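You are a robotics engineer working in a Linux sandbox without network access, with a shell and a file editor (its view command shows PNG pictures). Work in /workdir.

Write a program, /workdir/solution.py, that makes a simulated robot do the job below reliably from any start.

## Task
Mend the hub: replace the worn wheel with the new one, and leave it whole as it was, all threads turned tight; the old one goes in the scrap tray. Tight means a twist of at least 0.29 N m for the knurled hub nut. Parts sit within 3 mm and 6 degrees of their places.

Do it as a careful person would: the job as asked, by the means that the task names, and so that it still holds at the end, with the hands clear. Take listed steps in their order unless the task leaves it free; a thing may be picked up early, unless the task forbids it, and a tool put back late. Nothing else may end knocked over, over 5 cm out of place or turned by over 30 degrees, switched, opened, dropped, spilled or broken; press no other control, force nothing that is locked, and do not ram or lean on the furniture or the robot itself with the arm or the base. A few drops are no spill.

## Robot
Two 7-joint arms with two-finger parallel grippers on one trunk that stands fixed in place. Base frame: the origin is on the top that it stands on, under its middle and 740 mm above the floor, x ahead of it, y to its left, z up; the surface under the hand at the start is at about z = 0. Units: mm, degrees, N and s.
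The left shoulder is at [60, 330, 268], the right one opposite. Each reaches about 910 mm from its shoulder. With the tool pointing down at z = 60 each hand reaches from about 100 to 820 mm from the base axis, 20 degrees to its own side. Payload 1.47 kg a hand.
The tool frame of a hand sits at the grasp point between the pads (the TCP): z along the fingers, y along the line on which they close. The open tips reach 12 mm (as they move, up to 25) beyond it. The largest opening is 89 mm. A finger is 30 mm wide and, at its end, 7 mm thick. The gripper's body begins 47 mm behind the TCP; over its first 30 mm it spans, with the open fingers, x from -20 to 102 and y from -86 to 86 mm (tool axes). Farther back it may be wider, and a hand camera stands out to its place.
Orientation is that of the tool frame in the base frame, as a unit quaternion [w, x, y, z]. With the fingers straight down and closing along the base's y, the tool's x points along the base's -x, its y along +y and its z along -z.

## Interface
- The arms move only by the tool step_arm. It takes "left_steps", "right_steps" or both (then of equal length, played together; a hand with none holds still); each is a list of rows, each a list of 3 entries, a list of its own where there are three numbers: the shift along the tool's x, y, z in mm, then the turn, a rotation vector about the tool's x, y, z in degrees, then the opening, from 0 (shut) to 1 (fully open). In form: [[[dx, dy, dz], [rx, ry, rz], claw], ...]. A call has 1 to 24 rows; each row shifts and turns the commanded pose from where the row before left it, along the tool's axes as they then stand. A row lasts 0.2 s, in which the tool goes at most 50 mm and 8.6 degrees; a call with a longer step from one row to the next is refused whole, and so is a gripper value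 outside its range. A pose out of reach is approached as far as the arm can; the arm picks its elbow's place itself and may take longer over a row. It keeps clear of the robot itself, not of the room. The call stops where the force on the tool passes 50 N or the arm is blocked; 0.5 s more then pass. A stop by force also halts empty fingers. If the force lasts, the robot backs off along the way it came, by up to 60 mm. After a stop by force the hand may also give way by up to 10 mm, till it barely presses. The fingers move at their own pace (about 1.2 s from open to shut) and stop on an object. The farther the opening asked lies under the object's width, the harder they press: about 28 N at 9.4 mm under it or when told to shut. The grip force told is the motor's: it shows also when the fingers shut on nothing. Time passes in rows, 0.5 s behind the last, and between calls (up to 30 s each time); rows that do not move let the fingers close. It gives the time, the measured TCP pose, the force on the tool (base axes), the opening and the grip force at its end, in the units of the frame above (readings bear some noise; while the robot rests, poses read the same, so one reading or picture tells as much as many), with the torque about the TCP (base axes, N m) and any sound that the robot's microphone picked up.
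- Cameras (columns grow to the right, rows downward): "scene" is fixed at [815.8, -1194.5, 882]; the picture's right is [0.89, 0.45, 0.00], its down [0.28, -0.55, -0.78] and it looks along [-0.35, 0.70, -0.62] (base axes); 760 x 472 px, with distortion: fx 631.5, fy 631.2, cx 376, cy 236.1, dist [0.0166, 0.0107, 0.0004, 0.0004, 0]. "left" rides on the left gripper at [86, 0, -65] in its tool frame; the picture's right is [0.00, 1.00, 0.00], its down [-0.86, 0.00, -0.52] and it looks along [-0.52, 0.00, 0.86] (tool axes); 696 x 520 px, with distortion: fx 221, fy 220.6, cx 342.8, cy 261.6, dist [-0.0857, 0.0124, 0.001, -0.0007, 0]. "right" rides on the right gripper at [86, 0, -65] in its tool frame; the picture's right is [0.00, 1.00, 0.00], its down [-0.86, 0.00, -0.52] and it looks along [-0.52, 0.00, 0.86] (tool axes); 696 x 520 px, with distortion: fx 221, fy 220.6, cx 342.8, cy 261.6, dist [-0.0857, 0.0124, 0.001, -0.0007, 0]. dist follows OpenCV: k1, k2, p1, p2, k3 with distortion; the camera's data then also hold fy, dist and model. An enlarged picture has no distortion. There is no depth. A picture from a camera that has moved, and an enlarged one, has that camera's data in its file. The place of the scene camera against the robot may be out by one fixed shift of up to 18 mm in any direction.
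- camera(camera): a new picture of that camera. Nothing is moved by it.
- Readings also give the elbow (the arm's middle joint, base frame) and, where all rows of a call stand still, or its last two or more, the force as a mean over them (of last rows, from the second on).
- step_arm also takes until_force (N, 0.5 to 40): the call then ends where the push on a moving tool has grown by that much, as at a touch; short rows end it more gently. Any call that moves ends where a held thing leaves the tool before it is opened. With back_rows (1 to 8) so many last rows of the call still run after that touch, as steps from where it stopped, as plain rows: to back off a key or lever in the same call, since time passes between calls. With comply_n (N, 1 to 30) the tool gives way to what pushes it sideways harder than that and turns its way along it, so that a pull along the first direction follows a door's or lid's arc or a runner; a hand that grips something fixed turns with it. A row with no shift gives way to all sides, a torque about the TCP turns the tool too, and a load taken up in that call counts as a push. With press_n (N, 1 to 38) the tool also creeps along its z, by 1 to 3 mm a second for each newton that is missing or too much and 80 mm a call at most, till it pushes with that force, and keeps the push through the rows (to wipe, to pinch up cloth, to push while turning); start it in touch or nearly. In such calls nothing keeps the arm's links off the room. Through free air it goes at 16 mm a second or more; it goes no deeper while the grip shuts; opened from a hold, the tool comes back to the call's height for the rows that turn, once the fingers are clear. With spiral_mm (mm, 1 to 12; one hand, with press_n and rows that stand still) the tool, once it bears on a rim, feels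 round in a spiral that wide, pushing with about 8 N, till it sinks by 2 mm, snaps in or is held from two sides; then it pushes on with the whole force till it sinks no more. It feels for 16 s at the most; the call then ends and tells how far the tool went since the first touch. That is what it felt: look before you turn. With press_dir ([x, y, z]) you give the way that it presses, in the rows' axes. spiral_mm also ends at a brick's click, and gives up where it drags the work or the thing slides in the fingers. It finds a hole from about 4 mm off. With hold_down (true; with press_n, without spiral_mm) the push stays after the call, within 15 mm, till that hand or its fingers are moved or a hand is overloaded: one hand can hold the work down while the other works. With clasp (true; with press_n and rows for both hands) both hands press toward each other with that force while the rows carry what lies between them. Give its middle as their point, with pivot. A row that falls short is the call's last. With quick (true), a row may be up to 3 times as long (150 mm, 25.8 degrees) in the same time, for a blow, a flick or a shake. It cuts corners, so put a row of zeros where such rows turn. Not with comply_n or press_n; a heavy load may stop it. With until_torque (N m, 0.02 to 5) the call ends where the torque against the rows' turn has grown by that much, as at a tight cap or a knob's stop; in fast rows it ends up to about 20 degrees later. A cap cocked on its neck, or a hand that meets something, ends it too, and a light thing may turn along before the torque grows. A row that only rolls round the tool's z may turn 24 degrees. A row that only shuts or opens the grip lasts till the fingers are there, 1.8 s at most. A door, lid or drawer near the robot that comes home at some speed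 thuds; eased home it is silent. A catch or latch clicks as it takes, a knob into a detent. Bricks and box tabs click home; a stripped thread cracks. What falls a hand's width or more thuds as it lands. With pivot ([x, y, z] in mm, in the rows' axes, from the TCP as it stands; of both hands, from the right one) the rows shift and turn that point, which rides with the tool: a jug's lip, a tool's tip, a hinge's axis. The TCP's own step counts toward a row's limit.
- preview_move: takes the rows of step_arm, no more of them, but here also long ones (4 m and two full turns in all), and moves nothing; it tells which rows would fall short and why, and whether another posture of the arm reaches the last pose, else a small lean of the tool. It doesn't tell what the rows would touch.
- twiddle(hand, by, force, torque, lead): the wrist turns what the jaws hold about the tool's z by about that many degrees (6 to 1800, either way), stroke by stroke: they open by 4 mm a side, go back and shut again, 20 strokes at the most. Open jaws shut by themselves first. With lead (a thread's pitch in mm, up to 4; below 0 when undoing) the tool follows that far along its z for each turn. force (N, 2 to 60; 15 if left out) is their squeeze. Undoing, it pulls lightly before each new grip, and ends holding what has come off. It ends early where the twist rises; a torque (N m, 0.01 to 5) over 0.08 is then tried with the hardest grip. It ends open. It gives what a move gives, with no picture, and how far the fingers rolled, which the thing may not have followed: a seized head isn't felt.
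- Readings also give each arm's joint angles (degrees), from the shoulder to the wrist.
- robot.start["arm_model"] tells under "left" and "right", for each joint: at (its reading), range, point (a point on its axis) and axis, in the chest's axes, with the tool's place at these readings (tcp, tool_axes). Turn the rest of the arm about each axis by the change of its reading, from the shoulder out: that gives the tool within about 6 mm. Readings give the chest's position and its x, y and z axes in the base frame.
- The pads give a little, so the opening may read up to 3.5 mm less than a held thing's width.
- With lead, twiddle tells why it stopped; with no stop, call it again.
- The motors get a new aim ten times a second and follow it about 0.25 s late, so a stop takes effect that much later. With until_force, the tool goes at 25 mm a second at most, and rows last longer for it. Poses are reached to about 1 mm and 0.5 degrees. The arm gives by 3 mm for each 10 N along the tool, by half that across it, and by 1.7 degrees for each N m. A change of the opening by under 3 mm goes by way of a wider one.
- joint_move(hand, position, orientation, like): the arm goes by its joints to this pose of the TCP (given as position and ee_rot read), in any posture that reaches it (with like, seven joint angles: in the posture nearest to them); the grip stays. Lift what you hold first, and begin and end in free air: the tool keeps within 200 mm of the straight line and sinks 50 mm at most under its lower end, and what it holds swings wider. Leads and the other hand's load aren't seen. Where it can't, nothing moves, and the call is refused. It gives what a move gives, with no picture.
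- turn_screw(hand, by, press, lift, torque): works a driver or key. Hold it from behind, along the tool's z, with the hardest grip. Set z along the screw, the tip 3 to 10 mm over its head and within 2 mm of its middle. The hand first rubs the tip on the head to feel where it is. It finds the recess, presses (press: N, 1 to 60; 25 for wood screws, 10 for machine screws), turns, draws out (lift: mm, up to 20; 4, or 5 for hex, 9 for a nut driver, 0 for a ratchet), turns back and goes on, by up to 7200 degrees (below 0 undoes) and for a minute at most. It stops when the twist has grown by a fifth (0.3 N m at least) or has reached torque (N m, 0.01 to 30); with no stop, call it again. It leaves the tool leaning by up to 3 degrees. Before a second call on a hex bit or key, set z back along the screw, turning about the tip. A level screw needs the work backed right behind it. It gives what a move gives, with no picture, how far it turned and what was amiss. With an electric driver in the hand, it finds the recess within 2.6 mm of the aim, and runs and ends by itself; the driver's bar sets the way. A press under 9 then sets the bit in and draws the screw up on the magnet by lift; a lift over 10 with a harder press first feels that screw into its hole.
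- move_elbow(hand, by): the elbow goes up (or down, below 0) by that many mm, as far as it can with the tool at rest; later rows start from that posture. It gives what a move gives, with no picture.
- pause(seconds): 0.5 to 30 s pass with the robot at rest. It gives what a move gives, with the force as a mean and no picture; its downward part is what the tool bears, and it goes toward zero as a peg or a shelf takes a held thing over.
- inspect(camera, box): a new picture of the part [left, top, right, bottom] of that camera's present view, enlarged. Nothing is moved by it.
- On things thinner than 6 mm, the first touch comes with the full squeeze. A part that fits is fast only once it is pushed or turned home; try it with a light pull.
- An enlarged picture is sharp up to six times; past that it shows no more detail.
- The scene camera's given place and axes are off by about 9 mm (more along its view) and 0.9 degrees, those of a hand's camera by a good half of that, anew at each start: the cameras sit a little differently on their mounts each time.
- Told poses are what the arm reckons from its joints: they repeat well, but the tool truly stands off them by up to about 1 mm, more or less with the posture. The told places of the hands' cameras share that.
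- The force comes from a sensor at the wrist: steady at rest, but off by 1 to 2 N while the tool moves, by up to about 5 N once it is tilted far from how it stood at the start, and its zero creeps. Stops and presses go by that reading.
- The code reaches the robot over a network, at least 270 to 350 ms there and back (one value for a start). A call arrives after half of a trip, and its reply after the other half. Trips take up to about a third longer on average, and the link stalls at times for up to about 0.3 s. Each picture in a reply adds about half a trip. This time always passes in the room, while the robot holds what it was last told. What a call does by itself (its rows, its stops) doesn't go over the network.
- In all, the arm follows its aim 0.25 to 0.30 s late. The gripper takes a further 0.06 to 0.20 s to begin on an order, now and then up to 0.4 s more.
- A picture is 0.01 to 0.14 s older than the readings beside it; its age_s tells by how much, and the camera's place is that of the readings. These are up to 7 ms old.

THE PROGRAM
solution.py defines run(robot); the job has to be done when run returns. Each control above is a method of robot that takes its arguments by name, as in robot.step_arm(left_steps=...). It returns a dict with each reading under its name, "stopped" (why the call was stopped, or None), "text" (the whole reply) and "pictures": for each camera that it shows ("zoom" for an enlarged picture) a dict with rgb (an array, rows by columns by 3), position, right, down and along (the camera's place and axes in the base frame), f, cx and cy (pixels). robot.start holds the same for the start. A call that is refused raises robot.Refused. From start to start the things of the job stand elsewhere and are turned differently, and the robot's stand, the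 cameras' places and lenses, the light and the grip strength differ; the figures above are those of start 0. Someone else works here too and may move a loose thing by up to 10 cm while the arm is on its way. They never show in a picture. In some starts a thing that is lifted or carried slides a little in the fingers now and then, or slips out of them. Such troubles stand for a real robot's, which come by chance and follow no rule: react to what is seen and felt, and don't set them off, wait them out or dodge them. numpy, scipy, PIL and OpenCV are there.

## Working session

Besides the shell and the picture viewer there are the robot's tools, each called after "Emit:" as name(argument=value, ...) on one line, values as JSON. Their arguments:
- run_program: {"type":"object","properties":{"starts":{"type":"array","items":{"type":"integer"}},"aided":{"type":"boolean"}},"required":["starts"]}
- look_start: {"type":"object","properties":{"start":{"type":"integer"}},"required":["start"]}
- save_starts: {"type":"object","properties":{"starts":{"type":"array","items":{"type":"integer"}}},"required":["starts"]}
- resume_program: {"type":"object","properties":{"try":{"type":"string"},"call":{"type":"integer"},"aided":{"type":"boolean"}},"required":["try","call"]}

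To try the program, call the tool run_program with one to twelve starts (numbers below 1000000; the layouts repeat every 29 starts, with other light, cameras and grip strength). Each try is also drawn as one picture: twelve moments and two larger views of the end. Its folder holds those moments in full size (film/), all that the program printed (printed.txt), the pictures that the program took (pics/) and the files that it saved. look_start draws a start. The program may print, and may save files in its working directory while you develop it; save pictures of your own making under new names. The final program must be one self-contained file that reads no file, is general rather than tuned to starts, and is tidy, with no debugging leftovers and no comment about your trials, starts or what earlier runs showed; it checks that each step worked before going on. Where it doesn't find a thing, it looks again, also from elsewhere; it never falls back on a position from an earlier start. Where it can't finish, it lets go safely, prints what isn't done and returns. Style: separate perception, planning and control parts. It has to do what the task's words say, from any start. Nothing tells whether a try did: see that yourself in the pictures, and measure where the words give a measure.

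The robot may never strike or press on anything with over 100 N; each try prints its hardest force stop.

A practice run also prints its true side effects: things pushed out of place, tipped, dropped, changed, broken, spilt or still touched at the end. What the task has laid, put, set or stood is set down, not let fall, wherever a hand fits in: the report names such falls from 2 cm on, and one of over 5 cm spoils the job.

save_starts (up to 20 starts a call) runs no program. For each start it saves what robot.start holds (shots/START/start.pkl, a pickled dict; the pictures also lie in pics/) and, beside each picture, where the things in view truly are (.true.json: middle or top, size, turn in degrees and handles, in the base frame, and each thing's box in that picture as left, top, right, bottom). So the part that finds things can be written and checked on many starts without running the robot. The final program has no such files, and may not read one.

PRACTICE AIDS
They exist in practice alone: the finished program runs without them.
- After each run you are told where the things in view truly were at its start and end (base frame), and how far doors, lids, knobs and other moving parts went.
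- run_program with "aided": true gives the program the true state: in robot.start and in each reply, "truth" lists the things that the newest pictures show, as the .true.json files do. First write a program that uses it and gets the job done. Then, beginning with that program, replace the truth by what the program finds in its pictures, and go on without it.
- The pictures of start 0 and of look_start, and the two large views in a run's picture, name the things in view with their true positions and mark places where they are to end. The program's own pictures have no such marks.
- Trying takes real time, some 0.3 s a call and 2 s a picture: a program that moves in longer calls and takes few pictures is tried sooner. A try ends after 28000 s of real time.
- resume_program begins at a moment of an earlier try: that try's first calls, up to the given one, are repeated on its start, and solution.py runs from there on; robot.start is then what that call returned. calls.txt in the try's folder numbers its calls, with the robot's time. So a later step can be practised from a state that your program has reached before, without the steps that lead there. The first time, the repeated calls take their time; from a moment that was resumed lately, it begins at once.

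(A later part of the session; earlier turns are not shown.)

Emit:
run_program(starts=[700708,810003,810105,810207,810309,810411,810513,810615,810717,810819,810921,811023])

```text
start 700708: the program ran to its end; ended at 769 s after 378 calls; force stops 0; side effects: none; picture: runs/066_start700708/film.png
truly, at the start (base frame, mm): new wheel middle [190.0, 16.0, 63.0], turned -73.0 degrees; outer flange middle [308.0, -202.0, 86.0], turned -45.0 degrees; keyed collar middle [308.0, -202.0, 98.0], turned -45.0 degrees; knurled hub nut middle [308.0, -202.0, 113.0], turned -45.0 degrees; worn wheel middle [308.0, -202.0, 73.0], turned -45.0 degrees; scrap top [468.0, -369.0, 4.0], turned -31.0 degrees; scrap tray middle [468.0, -369.0, 13.0], turned -31.0 degrees; leaflet middle [585.0, -100.0, 133.0], turned -43.0 degrees; wheel rest middle [190.0, 16.0, 33.0], turned -73.0 degrees
truly, at the end (base frame, mm): new wheel middle [308.0, -201.0, 73.0], turned -74.0 degrees; outer flange middle [308.0, -202.0, 86.0], turned -50.0 degrees; keyed collar middle [307.0, -201.0, 98.0], turned -45.0 degrees; knurled hub nut middle [308.0, -202.0, 112.0], turned 21.0 degrees; worn wheel middle [466.0, -355.0, 11.0], turned -45.0 degrees; scrap top [468.0, -370.0, 4.0], turned -31.0 degrees; wheel rest middle [190.0, 16.0, 33.0], turned -73.0 degrees; scrap tray middle [468.0, -370.0, 13.0], turned -31.0 degrees
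Trouble: the outer flange doesn't go on to the spindle.
Trouble: stopped in row 8 (left hand): the held thing left the tool; the commanded pose is now the measured one.
Trouble: the keyed collar isn't seen where it should be.
The wheel is changed, and the nut is tight at 0.58 N m.

start 810003: the program ran to its end; ended at 597 s after 293 calls; force stops 0; side effects: none; picture: runs/066_start810003/film.png
truly, at the start (base frame, mm): new wheel middle [91.0, -142.0, 63.0], turned -25.0 degrees; outer flange middle [308.0, -202.0, 86.0], turned -45.0 degrees; keyed collar middle [308.0, -202.0, 98.0], turned -45.0 degrees; knurled hub nut middle [308.0, -202.0, 113.0], turned -45.0 degrees; worn wheel middle [308.0, -202.0, 73.0], turned -45.0 degrees; scrap top [473.0, -448.0, 4.0], turned -48.0 degrees; leaflet middle [455.0, 75.0, 133.0], turned -51.0 degrees; scrap tray middle [473.0, -448.0, 13.0], turned -48.0 degrees
truly, at the end (base frame, mm): new wheel middle [308.0, -202.0, 73.0], turned -50.0 degrees; outer flange middle [307.0, -202.0, 86.0], turned -46.0 degrees; keyed collar middle [307.0, -202.0, 98.0], turned -45.0 degrees; knurled hub nut middle [308.0, -202.0, 112.0], turned 24.0 degrees; worn wheel middle [477.0, -454.0, 11.0], turned -45.0 degrees; scrap top [473.0, -449.0, 4.0], turned -48.0 degrees; leaflet middle [455.0, 75.0, 133.0], turned -51.0 degrees; scrap tray middle [473.0, -449.0, 13.0], turned -48.0 degrees
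The wheel is changed, and the nut is tight at 0.57 N m.

start 810105: the program ran to its end; ended at 602 s after 293 calls; force stops 0; side effects: none; picture: runs/066_start810105/film.png
truly, at the start (base frame, mm): new wheel middle [178.0, 62.0, 63.0], turned -47.0 degrees; outer flange middle [308.0, -202.0, 86.0], turned -45.0 degrees; keyed collar middle [308.0, -202.0, 98.0], turned -45.0 degrees; knurled hub nut middle [308.0, -202.0, 113.0], turned -45.0 degrees; worn wheel middle [308.0, -202.0, 73.0], turned -45.0 degrees; scrap top [403.0, -461.0, 4.0], turned -16.0 degrees; leaflet middle [537.0, -73.0, 133.0], turned -50.0 degrees; scrap tray middle [403.0, -461.0, 13.0], turned -16.0 degrees; wheel rest middle [178.0, 62.0, 33.0], turned -47.0 degrees
truly, at the end (base frame, mm): new wheel middle [308.0, -202.0, 73.0], turned -47.0 degrees; outer flange middle [308.0, -201.0, 86.0], turned -46.0 degrees; keyed collar middle [307.0, -202.0, 98.0], turned -45.0 degrees; knurled hub nut middle [308.0, -202.0, 112.0], turned 28.0 degrees; worn wheel middle [394.0, -446.0, 11.0], turned -45.0 degrees; scrap top [403.0, -462.0, 4.0], turned -16.0 degrees; wheel rest middle [178.0, 62.0, 33.0], turned -47.0 degrees; scrap tray middle [403.0, -462.0, 13.0], turned -16.0 degrees; leaflet middle [537.0, -73.0, 133.0], turned -50.0 degrees
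The wheel is changed, and the nut is tight at 0.52 N m.

start 810207: the program ran to its end; ended at 639 s after 301 calls; force stops 0; side effects: none; picture: runs/066_start810207/film.png
truly, at the start (base frame, mm): new wheel middle [180.0, -54.0, 63.0], turned -46.0 degrees; outer flange middle [308.0, -202.0, 86.0], turned -45.0 degrees; keyed collar middle [308.0, -202.0, 98.0], turned -45.0 degrees; knurled hub nut middle [308.0, -202.0, 113.0], turned -45.0 degrees; worn wheel middle [308.0, -202.0, 73.0], turned -45.0 degrees; scrap top [537.0, -395.0, 4.0], turned -67.0 degrees; leaflet middle [416.0, 56.0, 133.0], turned -30.0 degrees; scrap tray middle [537.0, -395.0, 13.0], turned -67.0 degrees; wheel rest middle [180.0, -54.0, 33.0], turned -46.0 degrees
truly, at the end (base frame, mm): new wheel middle [307.0, -202.0, 73.0], turned -46.0 degrees; outer flange middle [308.0, -202.0, 86.0], turned -45.0 degrees; keyed collar middle [307.0, -202.0, 98.0], turned -46.0 degrees; knurled hub nut middle [308.0, -202.0, 112.0], turned 17.0 degrees; worn wheel middle [541.0, -398.0, 11.0], turned -44.0 degrees; scrap top [537.0, -395.0, 4.0], turned -67.0 degrees; leaflet middle [416.0, 56.0, 133.0], turned -30.0 degrees; wheel rest middle [181.0, -55.0, 33.0], turned -46.0 degrees
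The wheel is changed, and the nut is tight at 0.67 N m.

start 810309: the program ran to its end; ended at 688 s after 313 calls; force stops 0; side effects: none; picture: runs/066_start810309/film.png
truly, at the start (base frame, mm): new wheel middle [131.0, -76.0, 63.0], turned -58.0 degrees; outer flange middle [308.0, -202.0, 86.0], turned -45.0 degrees; keyed collar middle [308.0, -202.0, 98.0], turned -45.0 degrees; knurled hub nut middle [308.0, -202.0, 113.0], turned -45.0 degrees; worn wheel middle [308.0, -202.0, 73.0], turned -45.0 degrees; scrap top [520.0, -474.0, 4.0], turned -75.0 degrees; leaflet middle [445.0, 35.0, 133.0], turned -27.0 degrees; scrap tray middle [520.0, -474.0, 13.0], turned -75.0 degrees; wheel rest middle [131.0, -76.0, 33.0], turned -58.0 degrees
truly, at the end (base frame, mm): new wheel middle [307.0, -201.0, 73.0], turned -66.0 degrees; outer flange middle [308.0, -201.0, 86.0], turned -46.0 degrees; keyed collar middle [307.0, -201.0, 98.0], turned -45.0 degrees; knurled hub nut middle [308.0, -202.0, 112.0], turned 21.0 degrees; worn wheel middle [510.0, -470.0, 11.0], turned -45.0 degrees; scrap top [521.0, -475.0, 4.0], turned -75.0 degrees; leaflet middle [445.0, 35.0, 133.0], turned -27.0 degrees; wheel rest middle [132.0, -76.0, 33.0], turned -58.0 degrees
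The wheel is changed, and the nut is tight at 0.57 N m.

start 810411: the program ran to its end; ended at 669 s after 323 calls; force stops 0; side effects: none; picture: runs/066_start810411/film.png
truly, at the start (base frame, mm): new wheel middle [94.0, -153.0, 63.0], turned -61.0 degrees; outer flange middle [308.0, -202.0, 86.0], turned -45.0 degrees; keyed collar middle [308.0, -202.0, 98.0], turned -45.0 degrees; knurled hub nut middle [308.0, -202.0, 113.0], turned -45.0 degrees; worn wheel middle [308.0, -202.0, 73.0], turned -45.0 degrees; scrap top [497.0, -428.0, 4.0], turned -44.0 degrees; scrap tray middle [497.0, -428.0, 13.0], turned -44.0 degrees; leaflet middle [581.0, -95.0, 133.0], turned -49.0 degrees
truly, at the end (base frame, mm): new wheel middle [308.0, -201.0, 73.0], turned -78.0 degrees; outer flange middle [307.0, -202.0, 86.0], turned 100.0 degrees; keyed collar middle [308.0, -202.0, 98.0], turned -45.0 degrees; knurled hub nut middle [308.0, -202.0, 112.0], turned 22.0 degrees; worn wheel middle [500.0, -414.0, 11.0], turned -44.0 degrees; scrap top [497.0, -428.0, 4.0], turned -44.0 degrees; scrap tray middle [497.0, -428.0, 13.0], turned -44.0 degrees
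Trouble: the outer flange isn't seen where it should be.
The wheel is changed, and the nut is tight at 0.72 N m.

start 810513: the program ran to its end; ended at 602 s after 306 calls; force stops 0; side effects: none; picture: runs/066_start810513/film.png
truly, at the start (base frame, mm): new wheel middle [93.0, -143.0, 63.0], turned -21.0 degrees; outer flange middle [308.0, -202.0, 86.0], turned -45.0 degrees; keyed collar middle [308.0, -202.0, 98.0], turned -45.0 degrees; knurled hub nut middle [308.0, -202.0, 113.0], turned -45.0 degrees; worn wheel middle [308.0, -202.0, 73.0], turned -45.0 degrees; scrap top [413.0, -400.0, 4.0], turned -29.0 degrees; leaflet middle [478.0, 15.0, 133.0], turned -35.0 degrees; scrap tray middle [413.0, -400.0, 13.0], turned -29.0 degrees
truly, at the end (base frame, mm): new wheel middle [308.0, -202.0, 73.0], turned -45.0 degrees; outer flange middle [308.0, -202.0, 86.0], turned -9.0 degrees; keyed collar middle [307.0, -201.0, 98.0], turned -45.0 degrees; knurled hub nut middle [308.0, -202.0, 112.0], turned 51.0 degrees; worn wheel middle [413.0, -385.0, 11.0], turned -46.0 degrees; scrap top [413.0, -400.0, 4.0], turned -29.0 degrees; leaflet middle [478.0, 15.0, 133.0], turned -35.0 degrees; scrap tray middle [413.0, -400.0, 13.0], turned -29.0 degrees
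Trouble: the outer flange isn't in the fingers.
The wheel is changed, and the nut is tight at 0.48 N m.

start 810615: the program ran to its end; ended at 613 s after 297 calls; force stops 0; side effects: none; picture: runs/066_start810615/film.png
truly, at the start (base frame, mm): new wheel middle [150.0, 96.0, 63.0], turned -35.0 degrees; outer flange middle [237.0, -131.0, 86.0], turned -45.0 degrees; keyed collar middle [237.0, -131.0, 98.0], turned -45.0 degrees; knurled hub nut middle [237.0, -131.0, 113.0], turned -45.0 degrees; worn wheel middle [237.0, -131.0, 73.0], turned -45.0 degrees; scrap top [406.0, -327.0, 4.0], turned -44.0 degrees; leaflet middle [495.0, -21.0, 133.0], turned -49.0 degrees; scrap tray middle [406.0, -327.0, 13.0], turned -44.0 degrees; wheel rest middle [150.0, 96.0, 33.0], turned -35.0 degrees
truly, at the end (base frame, mm): new wheel middle [237.0, -130.0, 73.0], turned -44.0 degrees; outer flange middle [237.0, -131.0, 86.0], turned -45.0 degrees; keyed collar middle [237.0, -131.0, 98.0], turned -45.0 degrees; knurled hub nut middle [237.0, -131.0, 112.0], turned -16.0 degrees; worn wheel middle [408.0, -311.0, 11.0], turned -45.0 degrees; scrap top [406.0, -328.0, 4.0], turned -44.0 degrees; leaflet middle [495.0, -21.0, 133.0], turned -49.0 degrees; wheel rest middle [151.0, 96.0, 33.0], turned -36.0 degrees; scrap tray middle [406.0, -328.0, 13.0], turned -44.0 degrees
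The wheel is changed, and the nut is tight at 0.53 N m.

start 810717: the program ran to its end; ended at 716 s after 358 calls; force stops 0; side effects: none; picture: runs/066_start810717/film.png
truly, at the start (base frame, mm): new wheel middle [174.0, 134.0, 63.0], turned -119.0 degrees; outer flange middle [275.0, -160.0, 86.0], turned -90.0 degrees; keyed collar middle [275.0, -160.0, 98.0], turned -90.0 degrees; knurled hub nut middle [275.0, -160.0, 113.0], turned -90.0 degrees; worn wheel middle [275.0, -160.0, 73.0], turned -90.0 degrees; scrap top [382.0, -491.0, 4.0], turned -92.0 degrees; scrap tray middle [382.0, -491.0, 13.0], turned -92.0 degrees; leaflet middle [549.0, -135.0, 133.0], turned -98.0 degrees; duct tape middle [630.0, -610.0, 24.0], turned -90.0 degrees; wheel rest middle [174.0, 134.0, 33.0], turned -119.0 degrees
truly, at the end (base frame, mm): new wheel middle [275.0, -160.0, 73.0], turned -120.0 degrees; outer flange middle [275.0, -160.0, 86.0], turned -90.0 degrees; keyed collar middle [275.0, -160.0, 98.0], turned -90.0 degrees; knurled hub nut middle [275.0, -160.0, 112.0], turned -52.0 degrees; worn wheel middle [369.0, -481.0, 11.0], turned -66.0 degrees; scrap top [383.0, -492.0, 4.0], turned -92.0 degrees; wheel rest middle [173.0, 133.0, 33.0], turned -120.0 degrees; scrap tray middle [383.0, -492.0, 13.0], turned -92.0 degrees
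Trouble: stopped in row 9 (left hand): the held thing left the tool; the commanded pose is now the measured one.
Trouble: the keyed collar doesn't go on to the spindle.
Trouble: stopped in row 8 (left hand): the held thing left the tool; the commanded pose is now the measured one.
The wheel is changed, and the nut is tight at 0.65 N m.

start 810819: the program ran to its end; ended at 706 s after 347 calls; force stops 0; side effects: none; picture: runs/066_start810819/film.png
truly, at the start (base frame, mm): new wheel middle [215.0, 60.0, 63.0], turned -58.0 degrees; outer flange middle [308.0, -131.0, 86.0], turned -45.0 degrees; keyed collar middle [308.0, -131.0, 98.0], turned -45.0 degrees; knurled hub nut middle [308.0, -131.0, 113.0], turned -45.0 degrees; worn wheel middle [308.0, -131.0, 73.0], turned -45.0 degrees; scrap top [423.0, -336.0, 4.0], turned -23.0 degrees; leaflet middle [555.0, 82.0, 133.0], turned -49.0 degrees; scrap tray middle [423.0, -336.0, 13.0], turned -23.0 degrees; wheel rest middle [215.0, 60.0, 33.0], turned -58.0 degrees
truly, at the end (base frame, mm): new wheel middle [307.0, -131.0, 73.0], turned -57.0 degrees; outer flange middle [308.0, -131.0, 86.0], turned -46.0 degrees; keyed collar middle [307.0, -131.0, 98.0], turned -45.0 degrees; knurled hub nut middle [308.0, -131.0, 112.0], turned -38.0 degrees; worn wheel middle [421.0, -321.0, 11.0], turned -45.0 degrees; scrap top [425.0, -337.0, 4.0], turned -23.0 degrees; wheel rest middle [215.0, 60.0, 33.0], turned -58.0 degrees; leaflet middle [555.0, 82.0, 133.0], turned -49.0 degrees; scrap tray middle [425.0, -337.0, 13.0], turned -23.0 degrees
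Trouble: stopped in row 14 (left hand): the held thing left the tool; the commanded pose is now the measured one.
Trouble: the hub nut isn't seen where it should be.
Trouble: stopped in row 8 (left hand): the held thing left the tool; the commanded pose is now the measured one.
The wheel is changed, and the nut is tight at 0.49 N m.

start 810921: the program ran to its end; ended at 619 s after 299 calls; force stops 0; side effects: none; picture: runs/066_start810921/film.png
truly, at the start (base frame, mm): new wheel middle [94.0, 104.0, 63.0], turned -31.0 degrees; outer flange middle [308.0, -131.0, 86.0], turned -45.0 degrees; keyed collar middle [308.0, -131.0, 98.0], turned -45.0 degrees; knurled hub nut middle [308.0, -131.0, 113.0], turned -45.0 degrees; worn wheel middle [308.0, -131.0, 73.0], turned -45.0 degrees; scrap top [534.0, -349.0, 4.0], turned -36.0 degrees; scrap tray middle [534.0, -349.0, 13.0], turned -36.0 degrees; leaflet middle [550.0, -4.0, 133.0], turned -50.0 degrees
truly, at the end (base frame, mm): new wheel middle [308.0, -131.0, 73.0], turned -57.0 degrees; outer flange middle [308.0, -131.0, 86.0], turned -45.0 degrees; keyed collar middle [307.0, -131.0, 98.0], turned -45.0 degrees; knurled hub nut middle [308.0, -131.0, 112.0], turned -2.0 degrees; worn wheel middle [534.0, -335.0, 11.0], turned -45.0 degrees; scrap top [534.0, -350.0, 4.0], turned -36.0 degrees; wheel rest middle [97.0, 104.0, 33.0], turned -31.0 degrees; leaflet middle [550.0, -4.0, 133.0], turned -50.0 degrees
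The wheel is changed, and the nut is tight at 0.51 N m.

start 811023: the program ran to its end; ended at 743 s after 359 calls; force stops 0; side effects: none; picture: runs/066_start811023/film.png
truly, at the start (base frame, mm): new wheel middle [170.0, -55.0, 63.0], turned -30.0 degrees; outer flange middle [343.0, -166.0, 86.0], turned -45.0 degrees; keyed collar middle [343.0, -166.0, 98.0], turned -45.0 degrees; knurled hub nut middle [343.0, -166.0, 113.0], turned -45.0 degrees; worn wheel middle [343.0, -166.0, 73.0], turned -45.0 degrees; scrap top [525.0, -352.0, 4.0], turned -81.0 degrees; leaflet middle [546.0, 56.0, 133.0], turned -54.0 degrees; scrap tray middle [525.0, -352.0, 13.0], turned -81.0 degrees; wheel rest middle [170.0, -55.0, 33.0], turned -30.0 degrees
truly, at the end (base frame, mm): new wheel middle [342.0, -166.0, 73.0], turned -29.0 degrees; outer flange middle [343.0, -166.0, 86.0], turned 15.0 degrees; keyed collar middle [343.0, -166.0, 98.0], turned -45.0 degrees; knurled hub nut middle [343.0, -166.0, 112.0], turned 28.0 degrees; worn wheel middle [514.0, -344.0, 11.0], turned -45.0 degrees; scrap top [526.0, -353.0, 4.0], turned -81.0 degrees; wheel rest middle [170.0, -55.0, 33.0], turned -30.0 degrees; leaflet middle [546.0, 56.0, 133.0], turned -54.0 degrees
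Trouble: stopped in row 7 (left hand): the held thing left the tool; the commanded pose is now the measured one.
Trouble: the keyed collar isn't in the fingers.
Trouble: the keyed collar isn't seen where it should be.
Trouble: the outer flange isn't seen where it should be.
The wheel is changed, and the nut is tight at 0.50 N m.
```

```bash
cd /workdir && cat > mont2.py <<'E'
import cv2,glob,numpy as np,sys
rows=[]
for d,a,b in (('066_start700708',240,345),('066_start810411',235,300),('066_start810513',110,290)):
    Z=[f for f in sorted(glob.glob(f'/workdir/runs/{d}/pics/*_zoom.png')) if a<=int(f[-12:-9])<=b]
    im=[cv2.resize(cv2.imread(f),(140,140),interpolation=cv2.INTER_AREA) for f in Z]
    for i,f in zip(im,Z): cv2.putText(i,d[-6:]+' '+f[-12:-9],(3,12),0,0.42,(0,255,255),1)
    while len(im)%10: im.append(0*im[0])
    rows+=[np.hstack(im[k:k+10]) for k in range(0,len(im),10)]
cv2.imwrite('m66.png',np.vstack(rows))
E
python3 mont2.py; cmp solution.py runs/066_start811023/solution.py && echo same; grep -n -i "open(\|pickle\|truth\|import os\|start [0-9]\|trial\|debug\|TODO" solution.py; grep -n "print(" solution.py
```

```text
same
2022:                print(f"Trouble: {trouble}.")
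2046:        print("Not done:", "; ".join(name for name, _ in steps))
2048:        print(f"The wheel is changed, and the nut is tight at {job.nut_twist:.2f} N m.")
```

View /workdir/m66.png

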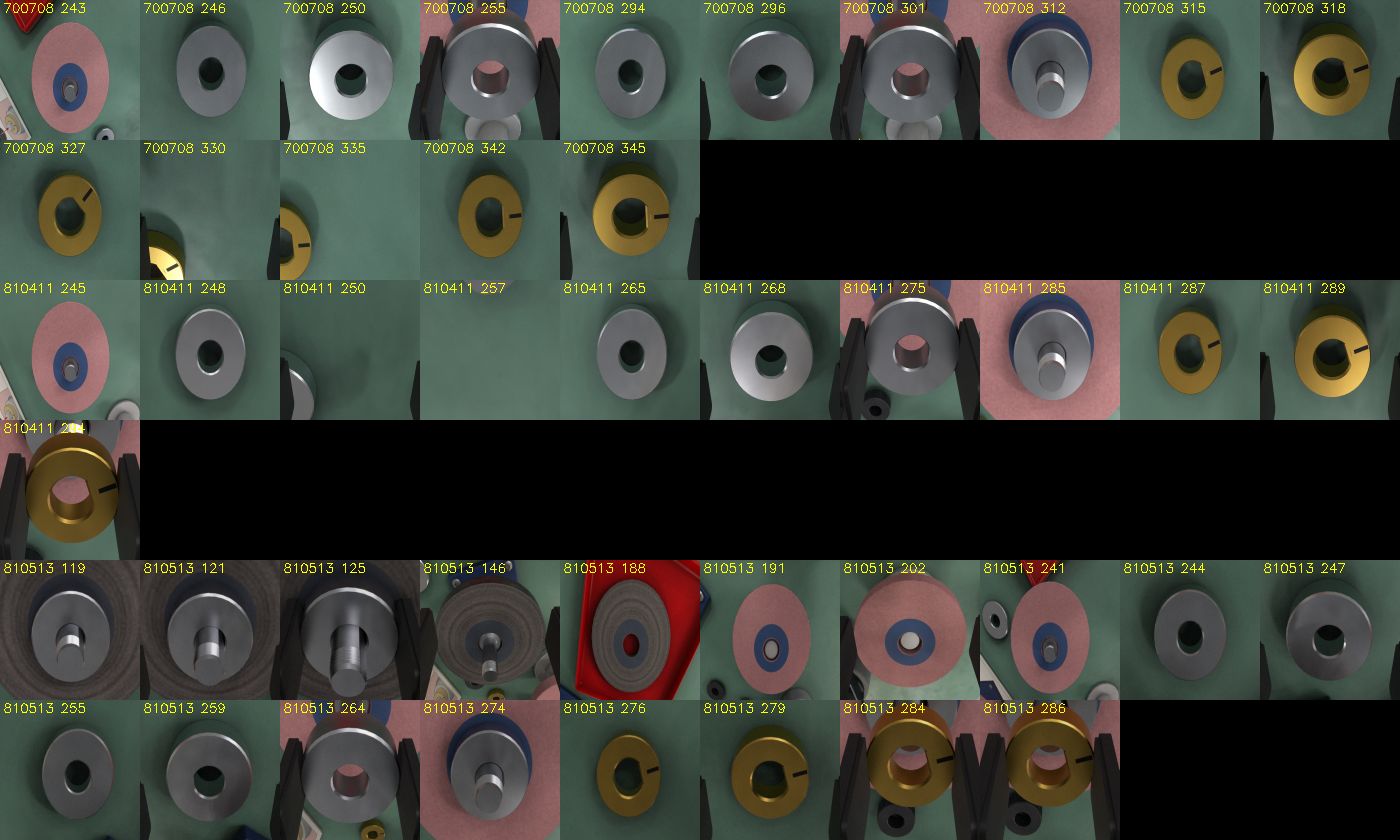

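View /workdir/runs/066_start811023/film.png

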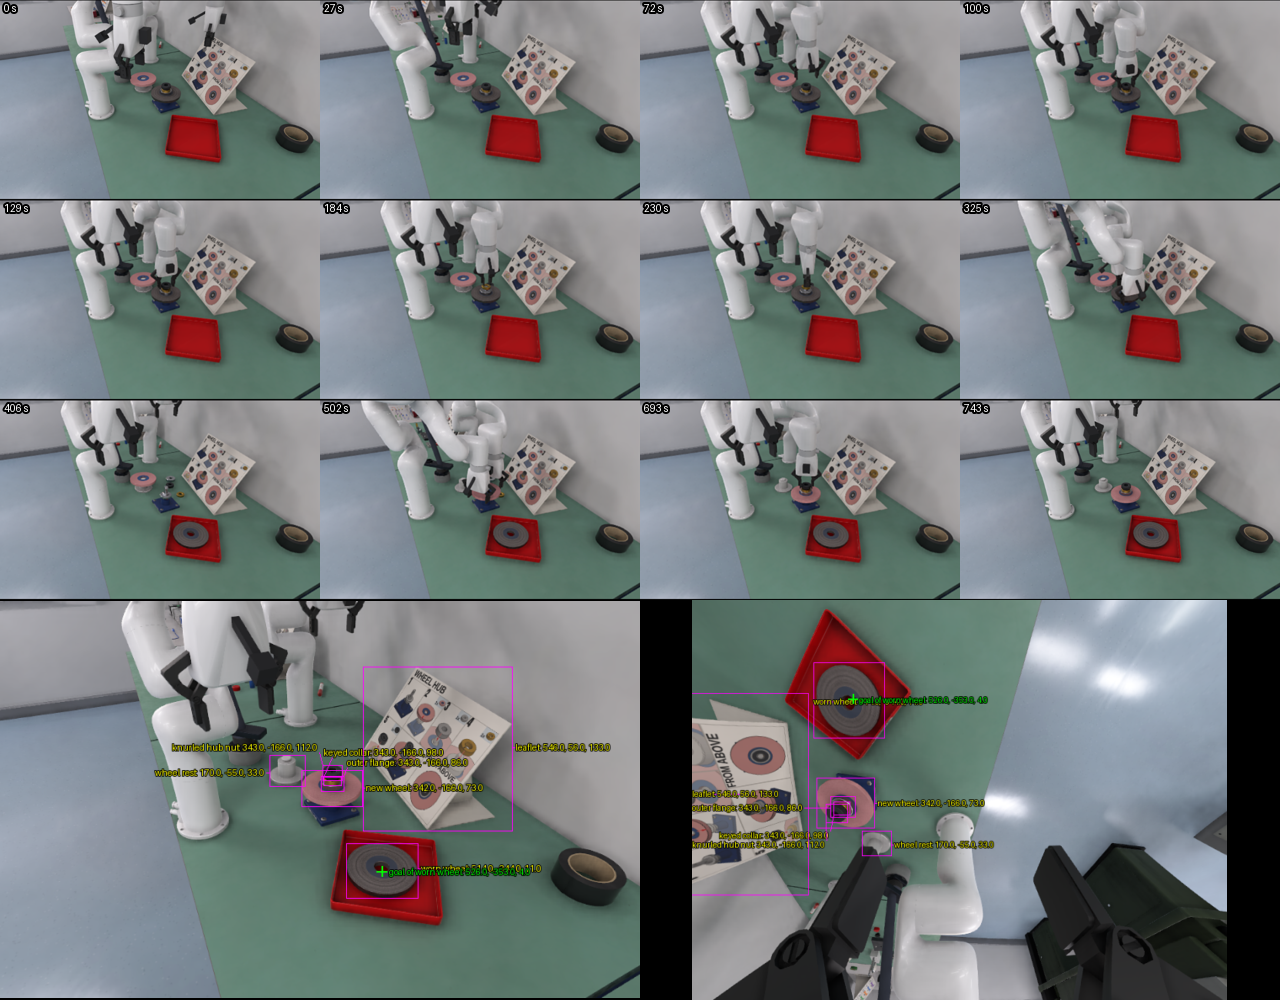

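```bash
cd /workdir && python3 - <<'E'
import cv2,numpy as np
im=[]
for d,n in (('066_start700708',250),('066_start700708',255),('066_start700708',301),('066_start810411',275)):
    i=cv2.imread(f'runs/{d}/pics/{n}_zoom.png'); h,w=i.shape[:2]; c=i[int(h*.28):int(h*.8),int(w*.28):int(w*.72)]
    s=330/c.shape[0]; im.append(cv2.resize(c,None,fx=s,fy=s)[:329])
cv2.imwrite('m66b.png',np.hstack(im))
E
sed -n '236,290p' runs/066_start700708/calls.txt | awk '{printf "%s:%s:%s ", $1,$2,$4}'
```

```text
236:496.9:step_arm 237:498.2:step_arm 238:501.7:step_arm 239:503.4:step_arm 240:504.9:step_arm 241:506.1:step_arm 242:509.9:step_arm 243:511.6:step_arm 244:513.0:step_arm 245:519.2:step_arm 246:520.7:step_arm 247:522.4:step_arm 248:523.9:step_arm 249:525.8:step_arm 250:527.3:step_arm 251:527.9:inspect 252:530.9:step_arm 253:531.3:inspect 254:533.7:step_arm 255:535.4:step_arm 256:538.1:step_arm 257:543.3:step_arm 258:543.6:inspect 259:546.1:step_arm 260:547.4:step_arm 261:553.1:step_arm 262:554.4:step_arm 263:555.9:step_arm 264:557.4:step_arm 265:558.9:step_arm 266:561.5:joint_move 267:563.4:joint_move 268:563.8:inspect 269:567.0:joint_move 270:568.8:joint_move 271:569.2:inspect 272:571.0:step_arm 273:573.2:step_arm 274:573.6:inspect 275:575.8:step_arm 276:577.5:step_arm 277:579.9:step_arm 278:581.4:step_arm 279:582.7:step_arm 280:584.5:step_arm 281:586.5:joint_move 282:586.8:inspect 283:588.9:step_arm 284:591.2:step_arm 285:591.6:inspect 286:593.4:step_arm 287:595.3:step_arm 288:596.9:step_arm 289:598.8:joint_move 290:599.1:inspect 
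```

View /workdir/m66b.png

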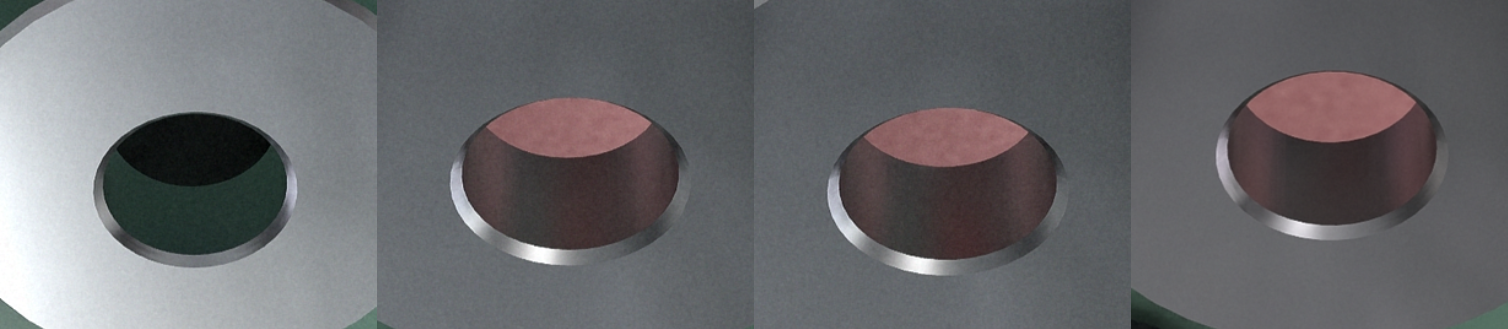

